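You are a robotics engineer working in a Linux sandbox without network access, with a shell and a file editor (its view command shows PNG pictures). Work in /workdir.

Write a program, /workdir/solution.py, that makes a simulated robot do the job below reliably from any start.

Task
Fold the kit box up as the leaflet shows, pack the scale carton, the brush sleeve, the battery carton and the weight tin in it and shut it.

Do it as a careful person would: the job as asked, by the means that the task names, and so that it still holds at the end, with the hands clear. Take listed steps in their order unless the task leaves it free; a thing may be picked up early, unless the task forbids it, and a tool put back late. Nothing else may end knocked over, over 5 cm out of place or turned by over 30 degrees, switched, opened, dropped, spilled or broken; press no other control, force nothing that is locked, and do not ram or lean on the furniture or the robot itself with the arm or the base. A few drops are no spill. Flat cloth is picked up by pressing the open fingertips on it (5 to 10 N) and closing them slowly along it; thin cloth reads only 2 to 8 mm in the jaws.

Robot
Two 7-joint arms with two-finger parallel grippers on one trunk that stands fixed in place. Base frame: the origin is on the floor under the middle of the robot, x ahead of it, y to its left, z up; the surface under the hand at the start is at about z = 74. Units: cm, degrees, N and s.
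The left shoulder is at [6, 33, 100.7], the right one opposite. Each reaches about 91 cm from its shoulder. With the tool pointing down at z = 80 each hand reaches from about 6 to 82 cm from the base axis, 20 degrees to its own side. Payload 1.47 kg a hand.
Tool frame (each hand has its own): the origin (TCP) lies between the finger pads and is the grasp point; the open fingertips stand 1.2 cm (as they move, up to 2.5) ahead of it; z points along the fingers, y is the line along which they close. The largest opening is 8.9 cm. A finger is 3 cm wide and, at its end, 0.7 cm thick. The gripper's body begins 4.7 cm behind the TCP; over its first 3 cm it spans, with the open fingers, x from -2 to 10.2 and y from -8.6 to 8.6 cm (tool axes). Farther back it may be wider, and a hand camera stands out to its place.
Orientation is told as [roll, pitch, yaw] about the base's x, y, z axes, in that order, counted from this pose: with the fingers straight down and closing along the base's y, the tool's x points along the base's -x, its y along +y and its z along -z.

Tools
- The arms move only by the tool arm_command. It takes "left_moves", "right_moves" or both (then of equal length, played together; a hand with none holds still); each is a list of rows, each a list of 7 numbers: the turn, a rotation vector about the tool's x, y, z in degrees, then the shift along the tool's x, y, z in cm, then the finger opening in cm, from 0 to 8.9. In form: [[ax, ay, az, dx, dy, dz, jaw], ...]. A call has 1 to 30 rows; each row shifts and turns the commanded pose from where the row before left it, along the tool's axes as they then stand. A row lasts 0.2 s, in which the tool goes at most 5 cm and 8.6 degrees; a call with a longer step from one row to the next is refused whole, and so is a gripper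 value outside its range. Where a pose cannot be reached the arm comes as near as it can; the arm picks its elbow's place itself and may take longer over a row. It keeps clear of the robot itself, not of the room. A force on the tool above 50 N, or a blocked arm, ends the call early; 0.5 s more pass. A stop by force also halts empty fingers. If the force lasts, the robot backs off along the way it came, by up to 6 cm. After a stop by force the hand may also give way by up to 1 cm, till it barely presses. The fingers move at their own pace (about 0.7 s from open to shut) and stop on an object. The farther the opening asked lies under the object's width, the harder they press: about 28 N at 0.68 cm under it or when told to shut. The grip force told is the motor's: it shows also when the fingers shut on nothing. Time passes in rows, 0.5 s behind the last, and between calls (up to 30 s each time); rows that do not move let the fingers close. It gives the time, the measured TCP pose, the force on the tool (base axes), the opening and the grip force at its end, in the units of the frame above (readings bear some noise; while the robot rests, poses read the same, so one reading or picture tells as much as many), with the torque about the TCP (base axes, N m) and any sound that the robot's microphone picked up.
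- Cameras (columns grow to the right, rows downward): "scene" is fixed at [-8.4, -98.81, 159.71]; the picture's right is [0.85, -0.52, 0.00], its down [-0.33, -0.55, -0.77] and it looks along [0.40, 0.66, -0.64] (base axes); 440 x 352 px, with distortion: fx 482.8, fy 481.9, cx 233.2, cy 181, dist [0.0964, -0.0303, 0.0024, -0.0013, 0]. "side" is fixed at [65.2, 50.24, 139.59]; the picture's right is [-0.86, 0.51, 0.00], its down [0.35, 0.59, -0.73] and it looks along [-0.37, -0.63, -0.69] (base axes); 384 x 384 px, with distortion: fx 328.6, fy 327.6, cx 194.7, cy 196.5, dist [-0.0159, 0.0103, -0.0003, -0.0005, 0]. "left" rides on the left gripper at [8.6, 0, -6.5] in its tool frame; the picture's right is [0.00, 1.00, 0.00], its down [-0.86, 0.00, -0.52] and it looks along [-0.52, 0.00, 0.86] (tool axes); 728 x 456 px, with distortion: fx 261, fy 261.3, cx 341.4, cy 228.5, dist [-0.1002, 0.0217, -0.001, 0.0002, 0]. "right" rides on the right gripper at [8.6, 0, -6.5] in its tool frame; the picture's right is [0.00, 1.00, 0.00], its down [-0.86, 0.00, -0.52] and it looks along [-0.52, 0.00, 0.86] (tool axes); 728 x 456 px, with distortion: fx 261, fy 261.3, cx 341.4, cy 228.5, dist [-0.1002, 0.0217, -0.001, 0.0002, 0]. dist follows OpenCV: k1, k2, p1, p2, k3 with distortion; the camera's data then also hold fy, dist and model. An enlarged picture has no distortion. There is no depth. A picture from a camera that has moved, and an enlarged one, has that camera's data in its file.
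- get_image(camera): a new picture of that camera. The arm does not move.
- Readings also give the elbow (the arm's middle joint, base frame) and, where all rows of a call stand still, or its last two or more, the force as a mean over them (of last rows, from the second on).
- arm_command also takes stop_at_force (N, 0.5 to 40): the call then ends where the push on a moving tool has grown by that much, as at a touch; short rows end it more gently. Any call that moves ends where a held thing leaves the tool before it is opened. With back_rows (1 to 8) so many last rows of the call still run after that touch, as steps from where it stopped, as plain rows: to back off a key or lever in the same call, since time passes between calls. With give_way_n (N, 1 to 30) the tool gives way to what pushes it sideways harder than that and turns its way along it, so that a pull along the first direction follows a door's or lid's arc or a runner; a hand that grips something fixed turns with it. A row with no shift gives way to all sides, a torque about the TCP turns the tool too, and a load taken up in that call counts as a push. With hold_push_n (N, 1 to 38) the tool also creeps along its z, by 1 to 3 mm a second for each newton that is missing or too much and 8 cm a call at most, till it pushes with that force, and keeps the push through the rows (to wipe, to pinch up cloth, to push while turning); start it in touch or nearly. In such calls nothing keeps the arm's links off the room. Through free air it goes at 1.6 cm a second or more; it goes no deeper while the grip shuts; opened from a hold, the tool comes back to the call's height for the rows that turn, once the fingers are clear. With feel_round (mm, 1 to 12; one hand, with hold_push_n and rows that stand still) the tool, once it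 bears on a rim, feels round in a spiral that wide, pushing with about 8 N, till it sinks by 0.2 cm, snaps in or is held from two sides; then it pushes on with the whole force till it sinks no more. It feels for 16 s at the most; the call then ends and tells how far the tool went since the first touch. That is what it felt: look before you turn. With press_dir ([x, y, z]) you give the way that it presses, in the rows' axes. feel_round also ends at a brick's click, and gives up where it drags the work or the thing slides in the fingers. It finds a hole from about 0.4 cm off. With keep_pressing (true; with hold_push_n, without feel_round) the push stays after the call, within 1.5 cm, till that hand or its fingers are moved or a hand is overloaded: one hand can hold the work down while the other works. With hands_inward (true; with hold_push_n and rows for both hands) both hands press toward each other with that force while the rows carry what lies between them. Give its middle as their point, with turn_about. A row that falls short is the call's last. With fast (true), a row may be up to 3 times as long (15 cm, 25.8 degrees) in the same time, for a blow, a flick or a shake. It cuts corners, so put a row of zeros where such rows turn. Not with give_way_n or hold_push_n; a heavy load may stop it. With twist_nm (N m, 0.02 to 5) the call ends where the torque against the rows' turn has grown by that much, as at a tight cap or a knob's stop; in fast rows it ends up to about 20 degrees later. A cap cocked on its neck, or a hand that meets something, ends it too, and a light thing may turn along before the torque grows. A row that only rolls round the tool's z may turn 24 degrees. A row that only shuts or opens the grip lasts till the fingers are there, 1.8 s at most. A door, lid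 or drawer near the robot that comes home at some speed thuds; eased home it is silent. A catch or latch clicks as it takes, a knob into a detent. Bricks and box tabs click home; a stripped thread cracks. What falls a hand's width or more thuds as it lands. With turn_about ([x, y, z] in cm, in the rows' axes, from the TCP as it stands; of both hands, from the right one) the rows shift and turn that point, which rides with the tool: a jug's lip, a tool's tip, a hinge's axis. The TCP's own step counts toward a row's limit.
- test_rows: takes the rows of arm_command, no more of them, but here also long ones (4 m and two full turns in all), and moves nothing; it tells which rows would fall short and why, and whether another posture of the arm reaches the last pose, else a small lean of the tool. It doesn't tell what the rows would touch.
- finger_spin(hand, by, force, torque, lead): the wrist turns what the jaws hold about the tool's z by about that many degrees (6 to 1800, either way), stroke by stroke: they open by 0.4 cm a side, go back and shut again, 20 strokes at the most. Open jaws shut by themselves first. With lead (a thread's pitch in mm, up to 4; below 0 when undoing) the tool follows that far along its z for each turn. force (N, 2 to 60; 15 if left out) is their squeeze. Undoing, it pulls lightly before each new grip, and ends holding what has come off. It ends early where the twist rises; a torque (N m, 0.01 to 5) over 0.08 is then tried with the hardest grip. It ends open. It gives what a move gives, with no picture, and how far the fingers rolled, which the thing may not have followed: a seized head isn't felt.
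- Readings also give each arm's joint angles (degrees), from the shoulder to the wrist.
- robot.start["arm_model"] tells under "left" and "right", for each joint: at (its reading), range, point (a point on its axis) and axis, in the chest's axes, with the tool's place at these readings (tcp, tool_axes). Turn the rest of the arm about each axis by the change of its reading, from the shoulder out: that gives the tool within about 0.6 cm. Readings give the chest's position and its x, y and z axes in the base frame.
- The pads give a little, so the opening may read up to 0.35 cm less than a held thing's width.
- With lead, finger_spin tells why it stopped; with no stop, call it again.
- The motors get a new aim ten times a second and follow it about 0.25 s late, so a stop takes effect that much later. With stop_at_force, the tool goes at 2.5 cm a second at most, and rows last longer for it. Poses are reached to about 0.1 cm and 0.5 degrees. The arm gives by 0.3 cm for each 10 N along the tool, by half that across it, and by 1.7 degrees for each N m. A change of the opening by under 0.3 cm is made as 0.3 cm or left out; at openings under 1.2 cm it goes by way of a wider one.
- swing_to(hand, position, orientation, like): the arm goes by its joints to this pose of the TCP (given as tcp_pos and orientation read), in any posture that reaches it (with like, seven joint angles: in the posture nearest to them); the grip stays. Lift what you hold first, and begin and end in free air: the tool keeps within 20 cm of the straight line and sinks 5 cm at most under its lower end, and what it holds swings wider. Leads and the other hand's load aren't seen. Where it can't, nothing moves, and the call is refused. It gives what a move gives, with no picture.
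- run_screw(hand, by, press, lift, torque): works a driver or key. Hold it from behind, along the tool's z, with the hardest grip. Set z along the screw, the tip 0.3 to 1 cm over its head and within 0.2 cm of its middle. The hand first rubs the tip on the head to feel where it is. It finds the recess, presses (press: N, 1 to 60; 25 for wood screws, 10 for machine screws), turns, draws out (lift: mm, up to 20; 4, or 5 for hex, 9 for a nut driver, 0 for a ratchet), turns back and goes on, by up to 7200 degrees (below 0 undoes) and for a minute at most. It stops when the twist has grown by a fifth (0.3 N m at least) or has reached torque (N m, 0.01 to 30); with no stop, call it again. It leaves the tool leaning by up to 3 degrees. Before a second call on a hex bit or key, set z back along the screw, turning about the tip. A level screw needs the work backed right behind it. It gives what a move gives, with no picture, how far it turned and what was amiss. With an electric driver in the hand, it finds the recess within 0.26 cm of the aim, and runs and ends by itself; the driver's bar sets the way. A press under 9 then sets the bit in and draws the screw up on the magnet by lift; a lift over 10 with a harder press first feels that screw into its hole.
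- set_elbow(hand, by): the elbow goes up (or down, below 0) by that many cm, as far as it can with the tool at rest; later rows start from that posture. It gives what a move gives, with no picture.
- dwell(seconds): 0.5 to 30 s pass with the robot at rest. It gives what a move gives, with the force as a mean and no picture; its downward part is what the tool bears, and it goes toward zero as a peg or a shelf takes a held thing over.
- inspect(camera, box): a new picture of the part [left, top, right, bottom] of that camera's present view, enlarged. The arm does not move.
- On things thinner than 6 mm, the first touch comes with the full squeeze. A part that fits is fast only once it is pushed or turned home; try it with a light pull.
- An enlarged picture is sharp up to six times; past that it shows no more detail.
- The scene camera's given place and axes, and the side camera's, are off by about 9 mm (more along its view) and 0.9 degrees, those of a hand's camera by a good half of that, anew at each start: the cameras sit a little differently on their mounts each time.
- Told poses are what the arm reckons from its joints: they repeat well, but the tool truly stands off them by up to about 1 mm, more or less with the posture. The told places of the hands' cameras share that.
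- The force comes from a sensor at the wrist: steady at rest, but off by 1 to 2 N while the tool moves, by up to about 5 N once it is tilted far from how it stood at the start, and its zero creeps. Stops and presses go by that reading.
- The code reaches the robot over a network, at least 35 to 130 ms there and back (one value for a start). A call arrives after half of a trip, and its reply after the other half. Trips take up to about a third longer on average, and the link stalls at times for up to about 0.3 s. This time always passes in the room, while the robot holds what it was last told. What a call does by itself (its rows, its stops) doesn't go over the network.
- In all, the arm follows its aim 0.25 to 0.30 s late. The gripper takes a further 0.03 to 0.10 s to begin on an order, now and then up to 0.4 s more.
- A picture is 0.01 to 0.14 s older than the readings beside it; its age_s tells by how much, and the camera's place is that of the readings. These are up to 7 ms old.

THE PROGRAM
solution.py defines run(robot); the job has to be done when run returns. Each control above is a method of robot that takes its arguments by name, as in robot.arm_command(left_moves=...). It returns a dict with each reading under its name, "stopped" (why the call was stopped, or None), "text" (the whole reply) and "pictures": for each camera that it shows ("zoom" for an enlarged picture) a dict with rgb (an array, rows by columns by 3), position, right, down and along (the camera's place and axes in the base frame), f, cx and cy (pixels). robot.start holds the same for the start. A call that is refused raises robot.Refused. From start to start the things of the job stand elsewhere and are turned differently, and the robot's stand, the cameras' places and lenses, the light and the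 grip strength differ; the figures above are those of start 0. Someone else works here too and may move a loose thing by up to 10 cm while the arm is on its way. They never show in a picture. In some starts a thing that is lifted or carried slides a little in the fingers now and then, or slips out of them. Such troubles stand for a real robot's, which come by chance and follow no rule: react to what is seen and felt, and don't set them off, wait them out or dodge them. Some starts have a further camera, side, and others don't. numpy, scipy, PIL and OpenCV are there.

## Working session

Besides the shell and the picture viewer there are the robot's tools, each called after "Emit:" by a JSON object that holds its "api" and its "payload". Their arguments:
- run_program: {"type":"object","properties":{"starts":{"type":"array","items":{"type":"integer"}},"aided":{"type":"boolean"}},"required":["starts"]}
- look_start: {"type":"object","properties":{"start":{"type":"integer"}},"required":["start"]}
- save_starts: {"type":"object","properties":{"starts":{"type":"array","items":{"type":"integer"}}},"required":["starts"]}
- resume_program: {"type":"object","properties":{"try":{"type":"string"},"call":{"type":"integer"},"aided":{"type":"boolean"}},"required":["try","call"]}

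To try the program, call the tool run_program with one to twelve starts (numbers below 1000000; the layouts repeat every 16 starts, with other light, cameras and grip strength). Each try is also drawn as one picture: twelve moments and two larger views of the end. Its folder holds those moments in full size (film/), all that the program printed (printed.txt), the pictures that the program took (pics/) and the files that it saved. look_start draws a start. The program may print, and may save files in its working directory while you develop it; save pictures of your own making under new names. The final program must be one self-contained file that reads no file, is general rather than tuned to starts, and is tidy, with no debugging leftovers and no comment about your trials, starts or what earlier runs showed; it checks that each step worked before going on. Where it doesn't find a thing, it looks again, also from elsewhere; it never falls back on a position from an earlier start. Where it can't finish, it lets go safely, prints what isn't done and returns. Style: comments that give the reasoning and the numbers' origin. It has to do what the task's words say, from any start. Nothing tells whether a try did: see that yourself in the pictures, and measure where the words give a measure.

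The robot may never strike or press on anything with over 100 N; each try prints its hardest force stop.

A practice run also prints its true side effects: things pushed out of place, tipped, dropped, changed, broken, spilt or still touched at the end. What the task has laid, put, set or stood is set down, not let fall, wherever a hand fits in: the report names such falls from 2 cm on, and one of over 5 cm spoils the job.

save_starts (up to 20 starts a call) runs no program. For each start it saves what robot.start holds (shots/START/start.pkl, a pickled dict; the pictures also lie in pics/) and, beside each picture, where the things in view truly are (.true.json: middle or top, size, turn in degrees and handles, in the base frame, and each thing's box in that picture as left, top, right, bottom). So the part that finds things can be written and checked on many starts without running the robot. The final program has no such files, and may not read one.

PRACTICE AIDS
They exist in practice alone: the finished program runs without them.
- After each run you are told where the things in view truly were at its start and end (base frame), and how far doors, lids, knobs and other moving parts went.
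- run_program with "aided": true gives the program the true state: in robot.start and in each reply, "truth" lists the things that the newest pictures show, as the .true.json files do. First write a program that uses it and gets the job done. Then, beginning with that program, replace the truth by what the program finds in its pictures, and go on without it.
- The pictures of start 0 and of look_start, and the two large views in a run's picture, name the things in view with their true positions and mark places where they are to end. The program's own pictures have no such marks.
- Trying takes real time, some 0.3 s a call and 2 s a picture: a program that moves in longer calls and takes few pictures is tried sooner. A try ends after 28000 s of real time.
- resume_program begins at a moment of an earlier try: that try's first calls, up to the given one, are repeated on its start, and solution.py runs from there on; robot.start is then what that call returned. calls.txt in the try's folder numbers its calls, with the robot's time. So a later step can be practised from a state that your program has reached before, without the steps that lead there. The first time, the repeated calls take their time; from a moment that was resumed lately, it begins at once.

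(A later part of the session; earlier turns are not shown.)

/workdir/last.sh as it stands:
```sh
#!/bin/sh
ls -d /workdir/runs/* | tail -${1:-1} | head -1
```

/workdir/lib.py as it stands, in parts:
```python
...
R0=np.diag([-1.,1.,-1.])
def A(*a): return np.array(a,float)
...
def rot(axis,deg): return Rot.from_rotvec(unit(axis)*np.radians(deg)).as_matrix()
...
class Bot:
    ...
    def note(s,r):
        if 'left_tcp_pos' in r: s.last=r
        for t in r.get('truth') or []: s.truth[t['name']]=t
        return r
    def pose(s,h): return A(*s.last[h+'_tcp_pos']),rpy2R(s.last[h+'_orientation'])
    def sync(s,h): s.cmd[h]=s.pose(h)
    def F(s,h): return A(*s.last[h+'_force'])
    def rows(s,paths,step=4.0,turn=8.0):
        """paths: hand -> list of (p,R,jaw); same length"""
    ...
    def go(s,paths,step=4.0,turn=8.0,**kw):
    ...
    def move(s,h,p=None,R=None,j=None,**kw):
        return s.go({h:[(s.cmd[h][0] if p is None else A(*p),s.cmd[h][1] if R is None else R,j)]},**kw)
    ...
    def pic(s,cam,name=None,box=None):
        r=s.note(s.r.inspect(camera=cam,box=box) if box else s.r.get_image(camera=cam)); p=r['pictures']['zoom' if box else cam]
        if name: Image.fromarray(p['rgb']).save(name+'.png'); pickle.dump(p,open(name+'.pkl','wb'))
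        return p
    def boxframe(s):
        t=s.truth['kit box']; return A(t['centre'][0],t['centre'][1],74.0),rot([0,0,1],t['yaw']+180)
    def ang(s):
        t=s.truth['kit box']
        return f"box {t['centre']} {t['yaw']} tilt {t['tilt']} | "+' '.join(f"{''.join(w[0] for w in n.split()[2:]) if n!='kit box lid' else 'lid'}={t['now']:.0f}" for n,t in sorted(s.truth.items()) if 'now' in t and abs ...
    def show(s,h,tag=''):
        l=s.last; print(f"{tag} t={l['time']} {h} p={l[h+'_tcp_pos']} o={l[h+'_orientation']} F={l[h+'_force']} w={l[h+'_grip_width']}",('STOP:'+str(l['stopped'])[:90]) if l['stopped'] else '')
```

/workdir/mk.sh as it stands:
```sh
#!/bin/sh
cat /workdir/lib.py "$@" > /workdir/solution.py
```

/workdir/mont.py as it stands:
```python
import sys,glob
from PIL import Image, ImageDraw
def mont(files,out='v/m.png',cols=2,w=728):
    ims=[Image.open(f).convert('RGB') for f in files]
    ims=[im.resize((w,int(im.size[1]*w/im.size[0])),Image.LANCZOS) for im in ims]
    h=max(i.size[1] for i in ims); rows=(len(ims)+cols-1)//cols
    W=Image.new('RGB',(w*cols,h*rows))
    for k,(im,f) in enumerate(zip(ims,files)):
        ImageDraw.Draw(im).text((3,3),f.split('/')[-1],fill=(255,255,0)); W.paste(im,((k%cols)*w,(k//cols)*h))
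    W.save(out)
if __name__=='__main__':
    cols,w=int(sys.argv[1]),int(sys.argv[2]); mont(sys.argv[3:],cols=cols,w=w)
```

Emit:
{"api": "resume_program", "payload": {"try": "010_start7", "call": 7, "aided": true}}

```text
start 7: the program ran to its end; ended at 35 s after 20 calls; force stops 0; side effects: kit is still touched; kit right side is still touched; picture: runs/014_start7/film.png
truly, at the start (base frame, cm): kit box middle [46.5, -15.5, 74.1], turned -179.0 degrees; scale carton middle [54.6, 13.2, 75.9], turned -90.0 degrees; kit box inside top [46.5, -15.7, 74.3], turned -179.0 degrees; brush sleeve middle [46.6, 13.2, 75.7], turned -90.0 degrees; battery carton middle [40.6, 14.1, 75.7], turned -90.0 degrees; weight tin middle [34.1, 12.1, 75.8], turned -90.0 degrees; kit box right side middle [34.2, -15.7, 74.1], turned to 0.0 degrees (shut 90.0, open 0.0); kit box back wall middle [46.7, -25.9, 74.1], turned to -0.0 degrees (shut 90.0, open 0.0); kit box front wall middle [46.4, -5.2, 74.1], turned to -0.0 degrees (shut 90.0, open 0.0); kit box right back ear middle [34.4, -26.0, 74.1], turned to 0.0 degrees (shut 90.0, open 0.0); kit box right front ear middle [34.1, -5.5, 74.1], turned to -0.0 degrees (shut 90.0, open 0.0); kit box wall top middle [46.3, -2.2, 74.1], turned to -0.0 degrees (shut 90.0, open 0.0); kit box left side middle [58.9, -15.4, 74.1], turned to 0.0 degrees (shut 90.0, open 0.0); kit box inner wall middle [46.3, 0.7, 74.1], turned to -0.0 degrees (shut 90.0, open 0.0); kit box left back ear middle [59.0, -25.6, 74.1], turned to 0.0 degrees (shut 90.0, open 0.0); kit box lid middle [46.8, -35.7, 74.1], turned to 0.0 degrees (shut 90.0, open 0.0)
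truly, at the end (base frame, cm): kit box middle [47.1, -15.8, 74.1], turned -179.0 degrees; scale carton middle [54.6, 13.2, 75.9], turned -90.0 degrees; kit box inside top [47.1, -16.0, 74.3], turned -179.0 degrees; brush sleeve middle [46.6, 13.2, 75.7], turned -90.0 degrees; battery carton middle [40.6, 14.1, 75.7], turned -90.0 degrees; weight tin middle [34.1, 12.1, 75.8], turned -90.0 degrees; kit box right side middle [34.8, -16.1, 74.4], turned to 4.5 degrees (shut 90.0, open 0.0); kit box front wall middle [46.9, -5.5, 74.2], turned to 0.0 degrees (shut 90.0, open 0.0); kit box right back ear middle [35.0, -26.3, 74.4], turned to 0.0 degrees (shut 90.0, open 0.0); kit box wall top middle [46.8, -2.5, 74.2], turned to -0.0 degrees (shut 90.0, open 0.0); kit box left side middle [59.4, -15.6, 74.2], turned to 0.0 degrees (shut 90.0, open 0.0); kit box left front ear middle [59.2, -5.3, 74.2], turned to 0.0 degrees (shut 90.0, open 0.0); kit box inner wall middle [46.8, 0.4, 74.2], turned to -0.0 degrees (shut 90.0, open 0.0); kit box right front ear middle [34.6, -5.8, 74.4], turned to 0.0 degrees (shut 90.0, open 0.0); kit box back wall middle [47.3, -26.1, 74.1], turned to 0.0 degrees (shut 90.0, open 0.0); kit box left back ear middle [59.6, -25.8, 74.2], turned to 0.0 degrees (shut 90.0, open 0.0)
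truly, parts that move: kit box right side turns from 90 (shut) to 0 (open) degrees: 0 at the start, 0 to 4.5 on the way, 4.5 at the end; kit box back wall turns from 90 (shut) to 0 (open) degrees: -0 at the start, -0 to -0 on the way, 0 at the end; kit box front wall turns from 90 (shut) to 0 (open) degrees: -0 at the start, -0 to -0 on the way, 0 at the end; kit box right back ear turns from 90 (shut) to 0 (open) degrees: 0 at the start, 0 to 0 on the way, 0 at the end; kit box right front ear turns from 90 (shut) to 0 (open) degrees: -0 at the start, -0 to -0 on the way, 0 at the end; kit box wall top turns from 90 (shut) to 0 (open) degrees: -0 at the start, -0 to -0 on the way, -0 at the end; kit box left side turns from 90 (shut) to 0 (open) degrees: 0 at the start, 0 to 0 on the way, 0 at the end; kit box inner wall turns from 90 (shut) to 0 (open) degrees: -0 at the start, -0 to -0 on the way, -0 at the end
 -16.2 2.5 [-16.18  -2.76   2.47] [-0.1, -0.1, -89.2] [0.1 0.2 0.2] 0.0 [46.7, -15.7, 74.1]
 -16.2 2.44 [-16.2   -2.76   2.47] [-0.1, -0.1, -89.2] [0.1 0.  0.1] 0.0 [46.7, -15.7, 74.1]
 -16.2 2.38 [-16.15  -2.77   2.45] [-0.1, -0.1, -89.2] [-0.3 -1.4  2.7] 0.0 [46.7, -15.7, 74.1]
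 -16.2 2.32 [-16.15  -2.77   2.45] [-0.1, 0.0, -89.2] [-1.3 -2.3  6.1] 0.0 [46.7, -15.7, 74.1]
 -16.2 2.52 [-16.19  -2.76   2.46] [-0.1, -0.1, -89.2] [-0.1 -0.3  0.3] 0.0 [46.7, -15.7, 74.1]
 -15.6 2.52 [-15.61  -2.82   2.44] [-0.2, -0.1, -89.1] [0.  0.3 0.3] 0.0 [46.7, -15.7, 74.1]
 -15.4 2.52 [-15.53  -2.81   2.44] [-0.3, -0.1, -89.1] [-2.9  0.2  1.2] 0.0 [46.8, -15.7, 74.1]
 -15.2 2.52 [-15.43  -2.82   2.43] [-0.5, -0.2, -89.1] [-5.  -0.6  2.6] -0.0 [46.8, -15.8, 74.1]
 -15.0 2.52 [-15.32  -2.88   2.43] [-0.6, -0.2, -89.0] [-5.9 -0.4  2.7] -0.0 [46.9, -15.8, 74.1]
 -14.8 2.52 [-15.25  -2.89   2.44] [-0.8, -0.2, -89.0] [-8.3 -1.3  4.1] -0.0 [46.9, -15.8, 74.1]
 -14.8 2.6 [-15.15  -2.94   2.44] [-0.7, -0.3, -89.1] [-6.9 -1.   0.9] 0.0 [47.0, -15.8, 74.1]
 -14.8 2.68 [-15.13  -2.94   2.51] [-0.7, -0.3, -89.1] [-5.9 -1.2 -0.1] 0.8 [47.1, -15.8, 74.1]
 -14.8 2.76 [-15.14  -2.94   2.55] [-0.7, -0.3, -89.1] [-6.1 -1.4 -0.1] 1.4 [47.1, -15.8, 74.1]
 -14.8 2.84 [-15.13  -2.95   2.6 ] [-0.7, -0.4, -89.1] [-6.  -1.1 -0.2] 2.0 [47.1, -15.8, 74.1]
 -14.8 2.92 [-15.12  -2.95   2.68] [-0.7, -0.4, -89.1] [-6.2 -1.2 -0.3] 2.6 [47.1, -15.8, 74.1]
 -14.8 3.0 [-15.11  -2.96   2.73] [-0.7, -0.4, -89.1] [-5.3 -2.2 -0.5] 3.2 [47.1, -15.8, 74.1]
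 -14.8 3.1 [-15.11  -2.94   2.81] [-0.7, -0.4, -89.2] [-5.3 -1.7 -0.6] 4.1 [47.1, -15.8, 74.1]
```

```bash
cd /workdir; d=$(./last.sh); python3 mont.py 3 600 $d/a.png $d/b*.png
```

```text
(no output)
```

View /workdir/v/m.png

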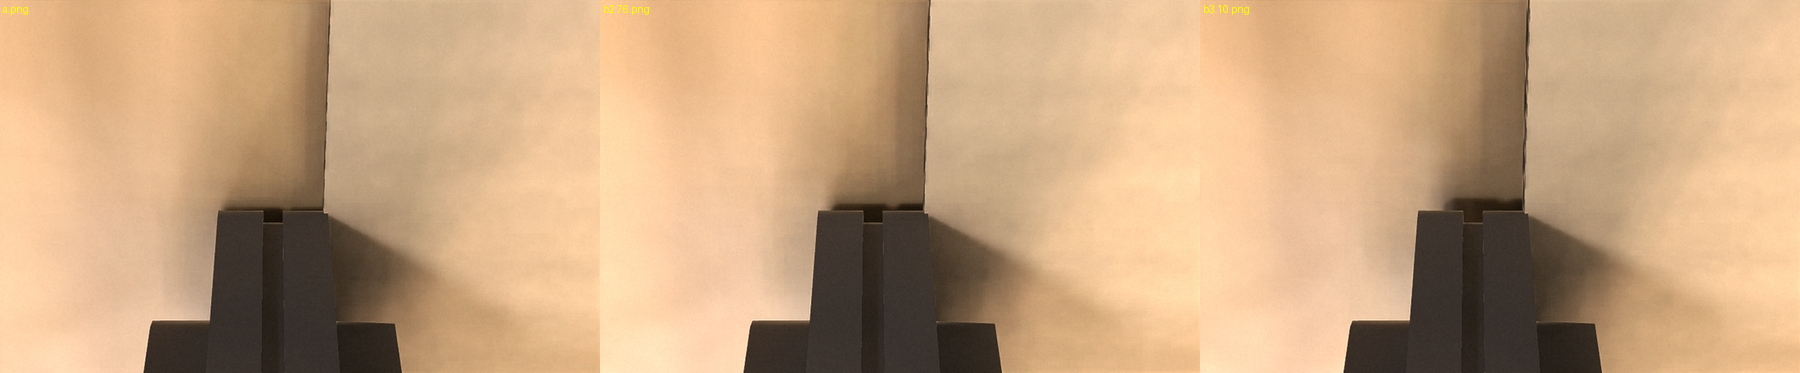

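```bash
cd /workdir
cat > exp/e5.py <<'EOF'
def run(robot):
    b=Bot(robot); c,B=b.boxframe(); h='right'
    loc=lambda: B.T@(b.pose('right')[0]-c)
    def log(t): print(t,loc(),b.F('right'),b.ang())
    L=5.35; arc=lambda a: B@A(L*(1-np.cos(np.radians(a))),0,L*np.sin(np.radians(a)))
    p0=b.cmd[h][0]-arc(4.1); R=b.cmd[h][1]
    a0=4.1
    for a1,d in ((10,1),(20,1),(30,2),(45,3)):
        b.go({h:[(p0+arc(a),R,None) for a in np.arange(a0+d,a1+.01,d)]}); log(a1); a0=a1
    b.move(h,b.cmd[h][0]+B@A(-3,0,0),step=0.5); log('rel')
    b.note(robot.dwell(seconds=5)); log('5s')
    # push with the tip edge, sliding contact
    def push(a,r=4.0):
        a=np.radians(a); return c+B@A(-9.65-r*np.cos(a)-0.15*np.sin(a)-0.6,-2.8,0.15+r*np.sin(a)+2.5)
    b.move(h,c+B@A(-17,-2.8,5.5))
    for u in (-13,-12,-11,-10.4):
        b.move(h,c+B@A(u,-2.8,6.9),step=0.5); log(u)
    b.move(h,c+B@A(-16,-2.8,6.9),step=1); log('rel'); b.note(robot.dwell(seconds=5)); log('5s')
    b.move(h,c+B@A(-10.4,-2.8,6.9),step=1); log('again')
    for a in (105,120):
        b.move(h,push(a),step=0.5); log(a)
    b.move(h,c+B@A(-14,-2.8,6.9),step=1); log('rel'); b.note(robot.dwell(seconds=5)); log('5s'); b.note(robot.dwell(seconds=30)); log('35s')
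    b.pic('scene','s')
EOF
./mk.sh exp/e5.py
```

```text
(no output)
```

Emit:
{"api": "resume_program", "payload": {"try": "014_start7", "call": 27, "aided": true}}

```text
start 7: the program ran to its end; ended at 107 s after 20 calls; force stops 0; side effects: kit is still touched; picture: runs/015_start7/film.png
truly, at the start (base frame, cm): kit box middle [46.5, -15.5, 74.1], turned -179.0 degrees; scale carton middle [54.6, 13.2, 75.9], turned -90.0 degrees; kit box inside top [46.5, -15.7, 74.3], turned -179.0 degrees; brush sleeve middle [46.6, 13.2, 75.7], turned -90.0 degrees; battery carton middle [40.6, 14.1, 75.7], turned -90.0 degrees; weight tin middle [34.1, 12.1, 75.8], turned -90.0 degrees; kit box right side middle [34.2, -15.7, 74.1], turned to 0.0 degrees (shut 90.0, open 0.0); kit box back wall middle [46.7, -25.9, 74.1], turned to -0.0 degrees (shut 90.0, open 0.0); kit box front wall middle [46.4, -5.2, 74.1], turned to -0.0 degrees (shut 90.0, open 0.0); kit box right back ear middle [34.4, -26.0, 74.1], turned to 0.0 degrees (shut 90.0, open 0.0); kit box right front ear middle [34.1, -5.5, 74.1], turned to -0.0 degrees (shut 90.0, open 0.0); kit box wall top middle [46.3, -2.2, 74.1], turned to -0.0 degrees (shut 90.0, open 0.0); kit box left side middle [58.9, -15.4, 74.1], turned to 0.0 degrees (shut 90.0, open 0.0); kit box inner wall middle [46.3, 0.7, 74.1], turned to -0.0 degrees (shut 90.0, open 0.0); kit box left back ear middle [59.0, -25.6, 74.1], turned to 0.0 degrees (shut 90.0, open 0.0); kit box lid middle [46.8, -35.7, 74.1], turned to 0.0 degrees (shut 90.0, open 0.0)
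truly, at the end (base frame, cm): kit box middle [47.1, -15.9, 74.1], turned -179.0 degrees; scale carton middle [54.6, 13.2, 75.9], turned -90.0 degrees; kit box inside top [47.1, -16.0, 74.3], turned -179.0 degrees; brush sleeve middle [46.6, 13.2, 75.7], turned -90.0 degrees; battery carton middle [40.6, 14.1, 75.7], turned -90.0 degrees; weight tin middle [34.1, 12.1, 75.8], turned -90.0 degrees; kit box front wall middle [46.9, -5.5, 74.2], turned to 0.0 degrees (shut 90.0, open 0.0); kit box right side middle [34.8, -16.1, 74.2], turned to 0.0 degrees (shut 90.0, open 0.0); kit box wall top middle [46.9, -2.5, 74.2], turned to -0.0 degrees (shut 90.0, open 0.0); kit box right back ear middle [35.0, -26.3, 74.2], turned to 0.0 degrees (shut 90.0, open 0.0); kit box left side middle [59.4, -15.6, 74.2], turned to 0.0 degrees (shut 90.0, open 0.0); kit box left front ear middle [59.2, -5.4, 74.2], turned to 0.0 degrees (shut 90.0, open 0.0); kit box inner wall middle [46.8, 0.4, 74.2], turned to -0.0 degrees (shut 90.0, open 0.0); kit box back wall middle [47.3, -26.2, 74.1], turned to 0.0 degrees (shut 90.0, open 0.0); kit box right front ear middle [34.6, -5.8, 74.2], turned to 0.0 degrees (shut 90.0, open 0.0); kit box left back ear middle [59.6, -25.9, 74.2], turned to 0.0 degrees (shut 90.0, open 0.0)
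truly, parts that move: kit box right side turns from 90 (shut) to 0 (open) degrees: 0 at the start, 0 to 8.8 on the way, 0 at the end; kit box back wall turns from 90 (shut) to 0 (open) degrees: -0 at the start, -0 to -0 on the way, 0 at the end; kit box front wall turns from 90 (shut) to 0 (open) degrees: -0 at the start, -0 to -0 on the way, 0 at the end; kit box right back ear turns from 90 (shut) to 0 (open) degrees: 0 at the start, 0 to 0 on the way, 0 at the end; kit box right front ear turns from 90 (shut) to 0 (open) degrees: -0 at the start, -0 to -0 on the way, 0 at the end; kit box wall top turns from 90 (shut) to 0 (open) degrees: -0 at the start, -0 to -0 on the way, -0 at the end; kit box left side turns from 90 (shut) to 0 (open) degrees: 0 at the start, 0 to 0 on the way, 0 at the end; kit box inner wall turns from 90 (shut) to 0 (open) degrees: -0 at the start, -0 to -0 on the way, -0 at the end
10 [-15.43  -2.81   3.28] [-5.2 -0.6 -1.6] box [47.1, -15.8, 74.1] -179.0 tilt 0 | rs=9
20 [-14.88  -2.67   4.45] [ 0.2 -0.1  0.5] box [47.1, -15.8, 74.1] -179.0 tilt 0 | 
30 [-14.52  -2.64   5.32] [0.  0.  0.2] box [47.1, -15.8, 74.1] -179.0 tilt 0 | 
45 [-13.62  -2.7    6.41] [-0.4 -0.1  0.2] box [47.1, -15.8, 74.1] -179.0 tilt 0 | 
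rel [-16.66  -2.71   6.36] [ 0.2 -0.2  0.1] box [47.1, -15.8, 74.1] -179.0 tilt 0 | 
5s [-16.64  -2.71   6.37] [0.  0.3 0.2] box [47.1, -15.8, 74.1] -179.0 tilt 0 | 
-13 [-12.75  -2.64   7.01] [-0.6  0.1  0.2] box [47.1, -15.8, 74.1] -179.0 tilt 0 | 
-12 [-11.77  -2.66   7.03] [-0.4  0.2  0.3] box [47.1, -15.8, 74.1] -179.0 tilt 0 | 
-11 [-10.72  -2.6    7.07] [-0.4 -0.1  0.4] box [47.1, -15.8, 74.1] -179.0 tilt 0 | 
-10.4 [-10.08  -2.65   7.08] [-0.4  0.4  0.4] box [47.1, -15.8, 74.1] -179.0 tilt 0 | 
rel [-15.67  -2.68   7.06] [-0.4  0.5 -0.3] box [47.1, -15.8, 74.1] -179.0 tilt 0 | 
5s [-15.67  -2.64   7.04] [-0.6  0.5  0.1] box [47.1, -15.8, 74.1] -179.0 tilt 0 | 
again [-10.1   -2.62   7.06] [-0.2 -0.1  0.5] box [47.1, -15.8, 74.1] -179.0 tilt 0 | 
105 [-9.04 -2.63  6.66] [-0.2  0.   0.5] box [47.1, -15.8, 74.1] -179.0 tilt 0 | 
120 [-8.1  -2.65  6.23] [-0.6 -0.1  0.2] box [47.1, -15.8, 74.1] -179.0 tilt 0 | 
rel [-13.74  -2.65   7.04] [-0.3  0.1  0.2] box [47.1, -15.8, 74.1] -179.0 tilt 0 | 
5s [-13.73  -2.66   7.03] [-0.5  0.1  0.2] box [47.1, -15.8, 74.1] -179.0 tilt 0 | 
35s [-13.73  -2.66   7.02] [-0.3 -0.1  0.1] box [47.1, -15.9, 74.1] -179.0 tilt 0 |
```

```bash
cd /workdir; cat > exp/e7.py <<'EOF'
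def run(robot):
    b=Bot(robot); c,B=b.boxframe(); h='right'
    W=lambda u,v,z: c+B@A(u,v,z)
    RL=B@rot([0,1,0],5)@rot([1,0,0],-10)@rot([0,0,1],170)@R0
    tipL=W(2,2,0.3)
    RR=B@rot([0,0,1],-90)@R0
    b.move('right',W(-17,-8,22),RR,0.0)
    b.move('left',tipL-RL[:,2]*2.5+A(0,0,15),RL,0.0)
    b.move('left',tipL-RL[:,2]*2.5+A(0,0,0.5))
    b.go({'left':[b.cmd['left']+(0.0,)]*10},hold_push_n=35,keep_pressing=True,press_dir=list(RL.T@A(0,0,-1))); b.show('left','press')
    c,B=b.boxframe()
    b.move('right',W(-16.3,-1,2.5+8),RR); b.move('right',W(-16.3,-1,2.5+0.5))
    b.move('right',W(-16.3,-1,2.5-0.5),step=0.1,stop_at_force=3)
    b.move(h,b.cmd[h][0]+B@A(0.55,0,0.06))
    loc=lambda: B.T@(b.pose('right')[0]-c)
    def log(t): print(t,loc(),b.F('right'),b.F('left'),b.ang())
    log('near')
    kw=dict(hold_push_n=12,press_dir=list(RR.T@B@A(1,0,0)))
    b.go({h:[b.cmd[h]+(None,)]*5},**kw); log('pre')
    for k in range(10):
        p=b.cmd[h][0]; b.go({h:[(p+A(0,0,0.1*i),RR,None) for i in range(1,5)]},keep_pressing=True,**kw); log(k)
        if b.F(h)[0]>-2: break
EOF
./mk.sh exp/e7.py
```

```text
(no output)
```

Emit:
{"api": "run_program", "payload": {"starts": [7], "aided": true}}

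```text
start 7: the program ran to its end; ended at 35 s after 19 calls; force stops 0; side effects: kit is still touched; kit right side is still touched; picture: runs/016_start7/film.png
truly, at the start (base frame, cm): kit box middle [46.5, -15.5, 74.1], turned -179.0 degrees; scale carton middle [54.6, 13.2, 75.9], turned -90.0 degrees; kit box inside top [46.5, -15.7, 74.3], turned -179.0 degrees; brush sleeve middle [46.6, 13.2, 75.7], turned -90.0 degrees; battery carton middle [40.6, 14.1, 75.7], turned -90.0 degrees; weight tin middle [34.1, 12.1, 75.8], turned -90.0 degrees; kit box right side middle [34.2, -15.7, 74.1], turned to 0.0 degrees (shut 90.0, open 0.0); kit box back wall middle [46.7, -25.9, 74.1], turned to -0.0 degrees (shut 90.0, open 0.0); kit box front wall middle [46.4, -5.2, 74.1], turned to -0.0 degrees (shut 90.0, open 0.0); kit box right back ear middle [34.4, -26.0, 74.1], turned to 0.0 degrees (shut 90.0, open 0.0); kit box right front ear middle [34.1, -5.5, 74.1], turned to -0.0 degrees (shut 90.0, open 0.0); kit box wall top middle [46.3, -2.2, 74.1], turned to -0.0 degrees (shut 90.0, open 0.0); kit box left side middle [58.9, -15.4, 74.1], turned to 0.0 degrees (shut 90.0, open 0.0); kit box inner wall middle [46.3, 0.7, 74.1], turned to -0.0 degrees (shut 90.0, open 0.0); kit box left back ear middle [59.0, -25.6, 74.1], turned to 0.0 degrees (shut 90.0, open 0.0); kit box lid middle [46.8, -35.7, 74.1], turned to 0.0 degrees (shut 90.0, open 0.0)
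truly, at the end (base frame, cm): kit box middle [47.6, -16.1, 74.1], turned -179.0 degrees; scale carton middle [54.6, 13.2, 75.9], turned -90.0 degrees; kit box inside top [47.6, -16.3, 74.3], turned -179.0 degrees; brush sleeve middle [46.6, 13.2, 75.7], turned -90.0 degrees; battery carton middle [40.6, 14.1, 75.7], turned -90.0 degrees; weight tin middle [34.1, 12.1, 75.8], turned -90.0 degrees; kit box right side middle [36.1, -16.3, 76.1], turned to 47.7 degrees (shut 90.0, open 0.0); kit box front wall middle [47.4, -5.8, 74.2], turned to 0.0 degrees (shut 90.0, open 0.0); kit box right back ear middle [36.3, -26.6, 76.1], turned to 0.0 degrees (shut 90.0, open 0.0); kit box left side middle [59.9, -15.9, 74.2], turned to 0.0 degrees (shut 90.0, open 0.0); kit box wall top middle [47.3, -2.8, 74.2], turned to -0.0 degrees (shut 90.0, open 0.0); kit box right front ear middle [36.0, -6.1, 76.1], turned to 0.0 degrees (shut 90.0, open 0.0); kit box left front ear middle [59.7, -5.6, 74.2], turned to 0.0 degrees (shut 90.0, open 0.0); kit box back wall middle [47.8, -26.4, 74.1], turned to 0.0 degrees (shut 90.0, open 0.0); kit box inner wall middle [47.3, 0.1, 74.2], turned to -0.0 degrees (shut 90.0, open 0.0); kit box left back ear middle [60.1, -26.1, 74.2], turned to 0.0 degrees (shut 90.0, open 0.0)
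truly, parts that move: kit box right side turns from 90 (shut) to 0 (open) degrees: 0 at the start, 0 to 47.7 on the way, 47.7 at the end; kit box back wall turns from 90 (shut) to 0 (open) degrees: -0 at the start, -0 to -0 on the way, 0 at the end; kit box front wall turns from 90 (shut) to 0 (open) degrees: -0 at the start, -0 to -0 on the way, 0 at the end; kit box right back ear turns from 90 (shut) to 0 (open) degrees: 0 at the start, 0 to 0 on the way, 0 at the end; kit box right front ear turns from 90 (shut) to 0 (open) degrees: -0 at the start, -0 to -0 on the way, 0 at the end; kit box wall top turns from 90 (shut) to 0 (open) degrees: -0 at the start, -0 to -0 on the way, -0 at the end; kit box left side turns from 90 (shut) to 0 (open) degrees: 0 at the start, 0 to 0 on the way, 0 at the end; kit box inner wall turns from 90 (shut) to 0 (open) degrees: -0 at the start, -0 to -0 on the way, -0 at the end
press t=12.4 left p=[49.0, -13.47, 76.63] o=[11.7, -1.8, 171.1] F=[-11.3, 9.7, 35.3] w=0.0 
near [-15.81  -1.01   2.5 ] [-0.1  0.4  0.5] [-10.3   9.   34.8] box [47.0, -15.9, 74.1] -179.0 tilt 0 | 
pre [-15.22  -1.11   2.42] [-10.6  -1.6   5.3] [-5.9  7.3 34. ] box [47.3, -16.0, 74.1] -179.0 tilt 0 | 
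0 [-15.06  -1.18   2.67] [-9.4 -1.5 -0.3] [-3.4  5.3 32.8] box [47.4, -16.1, 74.1] -179.0 tilt 0 | rs=2
1 [-14.93  -1.22   2.91] [-11.4  -1.4  -0.2] [-2.7  5.  33.5] box [47.5, -16.1, 74.1] -179.0 tilt 0 | rs=5
2 [-14.86  -1.23   3.39] [-11.   -1.8  -0.4] [-2.4  4.6 33.3] box [47.5, -16.1, 74.1] -179.0 tilt 0 | rs=10
3 [-14.79  -1.26   3.68] [-11.1  -2.3  -1. ] [-2.1  4.4 33.2] box [47.5, -16.1, 74.1] -179.0 tilt 0 | rs=14
4 [-14.61  -1.26   4.17] [-10.5  -2.7  -0.1] [-2.   4.5 33.2] box [47.5, -16.1, 74.1] -179.0 tilt 0 | rs=19
5 [-14.46  -1.25   4.53] [-11.   -2.4   1. ] [-1.7  4.3 33.1] box [47.6, -16.1, 74.1] -179.0 tilt 0 | rs=23
6 [-14.21  -1.22   5.05] [-9.3 -1.8  1.1] [-1.6  4.3 33. ] box [47.6, -16.1, 74.1] -179.0 tilt 0 | rs=29
7 [-13.93  -1.24   5.46] [-9.2 -2.5  1.8] [-1.4  4.1 33. ] box [47.6, -16.1, 74.1] -179.0 tilt 0 | rs=35
8 [-13.61  -1.21   5.88] [-8.6 -3.1  2.5] [-1.5  4.1 32.9] box [47.6, -16.1, 74.1] -179.0 tilt 0 | rs=40
9 [-13.1   -1.16   6.41] [-7.6 -2.   3.3] [-3.  5. 35.] box [47.6, -16.1, 74.1] -179.0 tilt 0 | rs=48
```

```bash
cd /workdir
cat > exp/e5.py <<'EOF'
def run(robot):
    b=Bot(robot); c,B=b.boxframe(); h='right'
    loc=lambda: B.T@(b.pose('right')[0]-c)
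    def log(t): print(t,loc(),b.F('right'),b.ang())
    b.move(h,b.cmd[h][0]+B@A(-3,0,0),step=0.5); log('rel')
    b.note(robot.dwell(seconds=10)); log('10s')
    def push(a,r=4.0):
        a=np.radians(a); return c+B@A(-9.65-r*np.cos(a)-0.15*np.sin(a)-0.6,-1.2,0.15+r*np.sin(a)+2.5)
    b.move(h,c+B@A(-17,-1.2,4.5))
    b.move(h,c+B@A(-14.5,-1.2,5.0),step=0.5); log('c')
    b.move(h,c+B@A(-13,-1.2,6.3),step=0.5); log('c')
    for u in (-12,-11,-10.4):
        b.move(h,c+B@A(u,-1.2,6.9),step=0.5); log(u)
    b.move(h,c+B@A(-14,-1.2,6.9),step=1); log('rel'); b.note(robot.dwell(seconds=10)); log('10s')
    b.move(h,c+B@A(-10.4,-1.2,6.9),step=1); log('again')
    for a in (105,120):
        b.move(h,push(a),step=0.5); log(a)
        b.move(h,c+B@A(-13,-1.2,6.9),step=1); log('rel'); b.note(robot.dwell(seconds=10)); log('10s')
    for k in range(3): b.note(robot.dwell(seconds=30)); log('30s')
    b.pic('scene','s')
EOF
./mk.sh exp/e5.py
```

```text
(no output)
```

Emit:
{"api": "resume_program", "payload": {"try": "016_start7", "call": 19, "aided": true}}

```text
start 7: the program ran to its end; ended at 189 s after 21 calls; force stops 0; side effects: kit is still touched; picture: runs/017_start7/film.png
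truly, at the start (base frame, cm): kit box middle [46.5, -15.5, 74.1], turned -179.0 degrees; scale carton middle [54.6, 13.2, 75.9], turned -90.0 degrees; kit box inside top [46.5, -15.7, 74.3], turned -179.0 degrees; brush sleeve middle [46.6, 13.2, 75.7], turned -90.0 degrees; battery carton middle [40.6, 14.1, 75.7], turned -90.0 degrees; weight tin middle [34.1, 12.1, 75.8], turned -90.0 degrees; kit box right side middle [34.2, -15.7, 74.1], turned to 0.0 degrees (shut 90.0, open 0.0); kit box back wall middle [46.7, -25.9, 74.1], turned to -0.0 degrees (shut 90.0, open 0.0); kit box front wall middle [46.4, -5.2, 74.1], turned to -0.0 degrees (shut 90.0, open 0.0); kit box right back ear middle [34.4, -26.0, 74.1], turned to 0.0 degrees (shut 90.0, open 0.0); kit box right front ear middle [34.1, -5.5, 74.1], turned to -0.0 degrees (shut 90.0, open 0.0); kit box wall top middle [46.3, -2.2, 74.1], turned to -0.0 degrees (shut 90.0, open 0.0); kit box left side middle [58.9, -15.4, 74.1], turned to 0.0 degrees (shut 90.0, open 0.0); kit box inner wall middle [46.3, 0.7, 74.1], turned to -0.0 degrees (shut 90.0, open 0.0); kit box left back ear middle [59.0, -25.6, 74.1], turned to 0.0 degrees (shut 90.0, open 0.0); kit box lid middle [46.8, -35.7, 74.1], turned to 0.0 degrees (shut 90.0, open 0.0)
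truly, at the end (base frame, cm): kit box middle [47.6, -16.2, 74.1], turned -179.0 degrees; scale carton middle [54.6, 13.2, 75.9], turned -90.0 degrees; kit box inside top [47.6, -16.4, 74.3], turned -179.0 degrees; brush sleeve middle [46.6, 13.2, 75.7], turned -90.0 degrees; battery carton middle [40.6, 14.1, 75.7], turned -90.0 degrees; weight tin middle [34.1, 12.1, 75.8], turned -90.0 degrees; kit box right side middle [35.5, -16.5, 75.0], turned to 19.2 degrees (shut 90.0, open 0.0); kit box front wall middle [47.5, -5.9, 74.2], turned to 0.0 degrees (shut 90.0, open 0.0); kit box left side middle [60.0, -16.0, 74.2], turned to 0.0 degrees (shut 90.0, open 0.0); kit box right back ear middle [35.7, -26.7, 75.0], turned to 0.0 degrees (shut 90.0, open 0.0); kit box wall top middle [47.4, -2.9, 74.2], turned to -0.0 degrees (shut 90.0, open 0.0); kit box right front ear middle [35.3, -6.2, 75.0], turned to 0.0 degrees (shut 90.0, open 0.0); kit box left front ear middle [59.8, -5.8, 74.2], turned to 0.0 degrees (shut 90.0, open 0.0); kit box back wall middle [47.8, -26.6, 74.1], turned to 0.0 degrees (shut 90.0, open 0.0); kit box inner wall middle [47.4, 0.0, 74.2], turned to -0.0 degrees (shut 90.0, open 0.0); kit box left back ear middle [60.1, -26.3, 74.2], turned to 0.0 degrees (shut 90.0, open 0.0)
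truly, parts that move: kit box right side turns from 90 (shut) to 0 (open) degrees: 0 at the start, 0 to 47.6 on the way, 19.2 at the end; kit box back wall turns from 90 (shut) to 0 (open) degrees: -0 at the start, -0 to -0 on the way, 0 at the end; kit box front wall turns from 90 (shut) to 0 (open) degrees: -0 at the start, -0 to -0 on the way, 0 at the end; kit box right back ear turns from 90 (shut) to 0 (open) degrees: 0 at the start, 0 to 0 on the way, 0 at the end; kit box right front ear turns from 90 (shut) to 0 (open) degrees: -0 at the start, -0 to -0 on the way, 0 at the end; kit box wall top turns from 90 (shut) to 0 (open) degrees: -0 at the start, -0 to -0 on the way, -0 at the end; kit box left side turns from 90 (shut) to 0 (open) degrees: 0 at the start, 0 to 0 on the way, 0 at the end; kit box inner wall turns from 90 (shut) to 0 (open) degrees: -0 at the start, -0 to -0 on the way, -0 at the end
rel [-16.24  -0.83   6.41] [-0.3  0.1  0.1] box [47.6, -16.1, 74.1] -179.0 tilt 0 | rs=19
10s [-16.21  -0.82   6.42] [-0.3  0.1  0. ] box [47.6, -16.1, 74.1] -179.0 tilt 0 | rs=19
c [-13.97  -1.05   5.1 ] [-0.5  0.   0.3] box [47.6, -16.1, 74.1] -179.0 tilt 0 | rs=19
c [-12.51  -1.06   6.34] [-0.4 -0.1 -0.1] box [47.6, -16.1, 74.1] -179.0 tilt 0 | rs=19
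-12 [-11.51  -1.     6.94] [-0.4 -0.2  0.3] box [47.6, -16.1, 74.1] -179.0 tilt 0 | rs=19
-11 [-10.5   -1.03   7.03] [-0.5  0.2  0.3] box [47.6, -16.1, 74.1] -179.0 tilt 0 | rs=19
-10.4 [-9.93 -0.99  6.97] [-0.5 -0.1  0.2] box [47.6, -16.1, 74.1] -179.0 tilt 0 | rs=19
rel [-13.5   -1.01   7.02] [-0.2  0.2  0.2] box [47.6, -16.1, 74.1] -179.0 tilt 0 | rs=19
10s [-13.49  -1.01   6.97] [-0.1 -0.1 -0.1] box [47.6, -16.2, 74.1] -179.0 tilt 0 | rs=19
again [-9.87 -1.04  6.95] [-0.1 -0.1  0.3] box [47.6, -16.2, 74.1] -179.0 tilt 0 | rs=19
105 [-8.89 -1.04  6.6 ] [-0.3  0.1  0.6] box [47.6, -16.2, 74.1] -179.0 tilt 0 | rs=19
rel [-12.53  -1.08   6.96] [-0.3 -0.1  0.4] box [47.6, -16.2, 74.1] -179.0 tilt 0 | rs=19
10s [-12.49  -1.08   6.97] [-0.2 -0.1  0.6] box [47.6, -16.2, 74.1] -179.0 tilt 0 | rs=19
120 [-7.93 -1.06  6.27] [-0.6 -0.2  0.1] box [47.6, -16.2, 74.1] -179.0 tilt 0 | rs=19
rel [-12.54  -1.03   6.96] [-0.8 -0.1  0.5] box [47.6, -16.2, 74.1] -179.0 tilt 0 | rs=19
10s [-12.47  -1.03   7.  ] [-0.6 -0.1  0.5] box [47.6, -16.2, 74.1] -179.0 tilt 0 | rs=19
30s [-12.47  -1.03   7.  ] [-0.7 -0.1  0.6] box [47.6, -16.2, 74.1] -179.0 tilt 0 | rs=19
30s [-12.47  -1.03   7.  ] [-0.6 -0.3  0.4] box [47.6, -16.2, 74.1] -179.0 tilt 0 | rs=19
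30s [-12.47  -1.04   7.  ] [-0.7 -0.4  0.5] box [47.6, -16.2, 74.1] -179.0 tilt 0 | rs=19
```

```bash
cd /workdir; cat > exp/e5.py <<'EOF'
def run(robot):
    b=Bot(robot); c,B=b.boxframe(); h='right'
    loc=lambda: B.T@(b.pose('right')[0]-c)
    def log(t): print(t,loc(),b.F('right'),b.ang())
    R=b.cmd[h][1]
    def push(a,r=4.9):
        a=np.radians(a); return c+B@A(-9.65-r*np.cos(a)-0.15*np.sin(a)-0.6,-1.2,0.15+r*np.sin(a)+2.5)
    p0=b.cmd[h][0]; arc=lambda a: B@A(-5.35*np.cos(np.radians(a)),0,5.35*np.sin(np.radians(a)))
    b.go({h:[(p0+arc(a)-arc(48)-B@A(0.4,0,0.5)*(a-48)/42,R,None) for a in range(54,91,6)]}); log(90)
    def rel():
        b.move(h,b.cmd[h][0]+B@A(-2,0,0),step=1); b.move(h,c+B@A(-15,-1.2,6.9),step=1); b.sync(h); log('rel')
    rel()
    for a in (90,105,120,135,150):
        b.move(h,c+B@A(-13,-1.2,6.9)); b.move(h,push(90,4.6),step=1)
        b.go({h:[(push(k,4.6),R,None) for k in range(90,a+1,5)]}); log(a)
        b.go({h:[(push(k,4.6),R,None) for k in range(a,89,-15)]});
        rel()
    for k in range(2): b.note(robot.dwell(seconds=30)); log('30s')
    b.pic('scene','s')
EOF
./mk.sh exp/e5.py
```

```text
(no output)
```

Emit:
{"api": "resume_program", "payload": {"try": "016_start7", "call": 19, "aided": true}}

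```text
start 7: the program ran to its end; ended at 142 s after 36 calls; force stops 0; side effects: kit is still touched; picture: runs/018_start7/film.png
truly, at the start (base frame, cm): kit box middle [46.5, -15.5, 74.1], turned -179.0 degrees; scale carton middle [54.6, 13.2, 75.9], turned -90.0 degrees; kit box inside top [46.5, -15.7, 74.3], turned -179.0 degrees; brush sleeve middle [46.6, 13.2, 75.7], turned -90.0 degrees; battery carton middle [40.6, 14.1, 75.7], turned -90.0 degrees; weight tin middle [34.1, 12.1, 75.8], turned -90.0 degrees; kit box right side middle [34.2, -15.7, 74.1], turned to 0.0 degrees (shut 90.0, open 0.0); kit box back wall middle [46.7, -25.9, 74.1], turned to -0.0 degrees (shut 90.0, open 0.0); kit box front wall middle [46.4, -5.2, 74.1], turned to -0.0 degrees (shut 90.0, open 0.0); kit box right back ear middle [34.4, -26.0, 74.1], turned to 0.0 degrees (shut 90.0, open 0.0); kit box right front ear middle [34.1, -5.5, 74.1], turned to -0.0 degrees (shut 90.0, open 0.0); kit box wall top middle [46.3, -2.2, 74.1], turned to -0.0 degrees (shut 90.0, open 0.0); kit box left side middle [58.9, -15.4, 74.1], turned to 0.0 degrees (shut 90.0, open 0.0); kit box inner wall middle [46.3, 0.7, 74.1], turned to -0.0 degrees (shut 90.0, open 0.0); kit box left back ear middle [59.0, -25.6, 74.1], turned to 0.0 degrees (shut 90.0, open 0.0); kit box lid middle [46.8, -35.7, 74.1], turned to 0.0 degrees (shut 90.0, open 0.0)
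truly, at the end (base frame, cm): kit box middle [47.6, -16.2, 74.1], turned -179.0 degrees; scale carton middle [54.6, 13.2, 75.9], turned -90.0 degrees; kit box inside top [47.6, -16.4, 74.3], turned -179.0 degrees; brush sleeve middle [46.6, 13.2, 75.7], turned -90.0 degrees; battery carton middle [40.6, 14.1, 75.7], turned -90.0 degrees; weight tin middle [34.1, 12.1, 75.8], turned -90.0 degrees; kit box right side middle [36.1, -16.4, 76.0], turned to 44.1 degrees (shut 90.0, open 0.0); kit box front wall middle [47.4, -5.9, 74.2], turned to 0.0 degrees (shut 90.0, open 0.0); kit box left side middle [59.9, -16.0, 74.2], turned to 0.0 degrees (shut 90.0, open 0.0); kit box right back ear middle [36.3, -26.7, 76.0], turned to 0.0 degrees (shut 90.0, open 0.0); kit box wall top middle [47.4, -2.9, 74.2], turned to -0.0 degrees (shut 90.0, open 0.0); kit box right front ear middle [35.9, -6.2, 76.0], turned to 0.0 degrees (shut 90.0, open 0.0); kit box left front ear middle [59.8, -5.7, 74.2], turned to 0.0 degrees (shut 90.0, open 0.0); kit box back wall middle [47.8, -26.5, 74.1], turned to 0.0 degrees (shut 90.0, open 0.0); kit box inner wall middle [47.3, 0.0, 74.2], turned to -0.0 degrees (shut 90.0, open 0.0); kit box left back ear middle [60.1, -26.2, 74.2], turned to 0.0 degrees (shut 90.0, open 0.0)
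truly, parts that move: kit box right side turns from 90 (shut) to 0 (open) degrees: 0 at the start, 0 to 91.3 on the way, 44.1 at the end; kit box back wall turns from 90 (shut) to 0 (open) degrees: -0 at the start, -0 to -0 on the way, 0 at the end; kit box front wall turns from 90 (shut) to 0 (open) degrees: -0 at the start, -0 to -0 on the way, 0 at the end; kit box right back ear turns from 90 (shut) to 0 (open) degrees: 0 at the start, 0 to 0 on the way, 0 at the end; kit box right front ear turns from 90 (shut) to 0 (open) degrees: -0 at the start, -0 to -0 on the way, 0 at the end; kit box wall top turns from 90 (shut) to 0 (open) degrees: -0 at the start, -0 to -0 on the way, -0 at the end; kit box left side turns from 90 (shut) to 0 (open) degrees: 0 at the start, 0 to 0 on the way, 0 at the end; kit box inner wall turns from 90 (shut) to 0 (open) degrees: -0 at the start, -0 to -0 on the way, -0 at the end
90 [-9.98 -0.89  7.79] [-2.8 -3.7  8.8] box [47.6, -16.1, 74.1] -179.0 tilt 0 | rs=91
rel [-14.55  -1.03   6.96] [0.  0.1 0.5] box [47.6, -16.1, 74.1] -179.0 tilt 0 | rs=44
90 [-10.35  -1.18   7.24] [-0.3  0.2  0. ] box [47.6, -16.1, 74.1] -179.0 tilt 0 | rs=44
rel [-14.94  -1.26   6.87] [-0.5 -0.2  0.3] box [47.6, -16.1, 74.1] -179.0 tilt 0 | rs=44
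105 [-9.27 -1.14  7.1 ] [-0.4 -0.3  0.3] box [47.6, -16.1, 74.1] -179.0 tilt 0 | rs=44
rel [-15.03  -1.14   6.91] [0.  0.3 0.4] box [47.6, -16.1, 74.1] -179.0 tilt 0 | rs=44
120 [-8.12 -1.2   6.62] [-0.3  0.1  0.3] box [47.6, -16.1, 74.1] -179.0 tilt 0 | rs=44
rel [-14.97  -1.22   6.89] [-0.2  0.   0.4] box [47.6, -16.1, 74.1] -179.0 tilt 0 | rs=44
135 [-7.07 -1.2   5.85] [-0.3  0.1  0.5] box [47.6, -16.1, 74.1] -179.0 tilt 0 | rs=44
rel [-15.    -1.26   6.86] [-0.5  0.1  0.1] box [47.6, -16.2, 74.1] -179.0 tilt 0 | rs=44
150 [-6.35 -1.15  4.92] [-0.6  0.3  0.3] box [47.6, -16.2, 74.1] -179.0 tilt 0 | rs=44
rel [-15.06  -1.13   6.87] [-0.5  0.   0.4] box [47.6, -16.2, 74.1] -179.0 tilt 0 | rs=44
30s [-15.02  -1.13   6.87] [-0.6  0.   0.3] box [47.6, -16.2, 74.1] -179.0 tilt 0 | rs=44
30s [-15.02  -1.13   6.87] [-0.6  0.   0.2] box [47.6, -16.2, 74.1] -179.0 tilt 0 | rs=44
```

```bash
cd /workdir
cat > exp/e5.py <<'EOF'
def run(robot):
    b=Bot(robot); c,B=b.boxframe(); h='right'
    W=lambda u,v,z: c+B@A(u,v,z)
    loc=lambda: B.T@(b.pose('right')[0]-c)
    def log(t): print(t,loc(),b.F('right'),b.ang())
    b.move(h,b.cmd[h][0]+B@A(-3,0,0),step=1); b.sync(h)
    b.move('left',b.cmd['left'][0]+A(0,0,3)); b.sync('left')
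    RL=B@rot([0,1,0],15)@rot([1,0,0],-10)@rot([0,0,1],180)@R0
    b.move('left',W(7,3,1)-RL[:,2]*2.5,RL)
    b.go({'left':[b.cmd['left']+(0.0,)]*10},hold_push_n=20,keep_pressing=True,press_dir=list(RL.T@A(0,0,-1)))
    c,B=b.boxframe()
    R=B@rot([0,1,0],-15)@rot([0,0,1],-90)@R0
    t=A(0,0.6,2.5)
    def push(a,r=4.7):
        a=np.radians(a); return W(-9.65-r*np.cos(a)-0.15*np.sin(a),-1.2,0.15+r*np.sin(a)-0.15*np.cos(a))-R@t
    b.move(h,W(-16.5,-1.2,1.2)-R@t,R)
    def edge(a):
        a=np.radians(a); return W(-9.65-5.35*np.cos(a)-0.05,-1.2,5.35*np.sin(a)-0.45)-R@t
    b.go({h:[(edge(k),R,None) for k in range(20,100,10)]}); log(90)
    for a in (120,140,160,170,178):
        b.go({h:[(push(k),R,None) for k in list(range(100,a,10))+[a]]}); log(a)
        b.go({h:[(push(k),R,None) for k in range(a,99,-10)]+[(edge(k),R,None) for k in range(100,49,-10)]}); log('rel')
        b.go({h:[(edge(k),R,None) for k in range(50,100,10)]})
    b.pic('scene','s')
EOF
./mk.sh exp/e5.py
```

```text
(no output)
```

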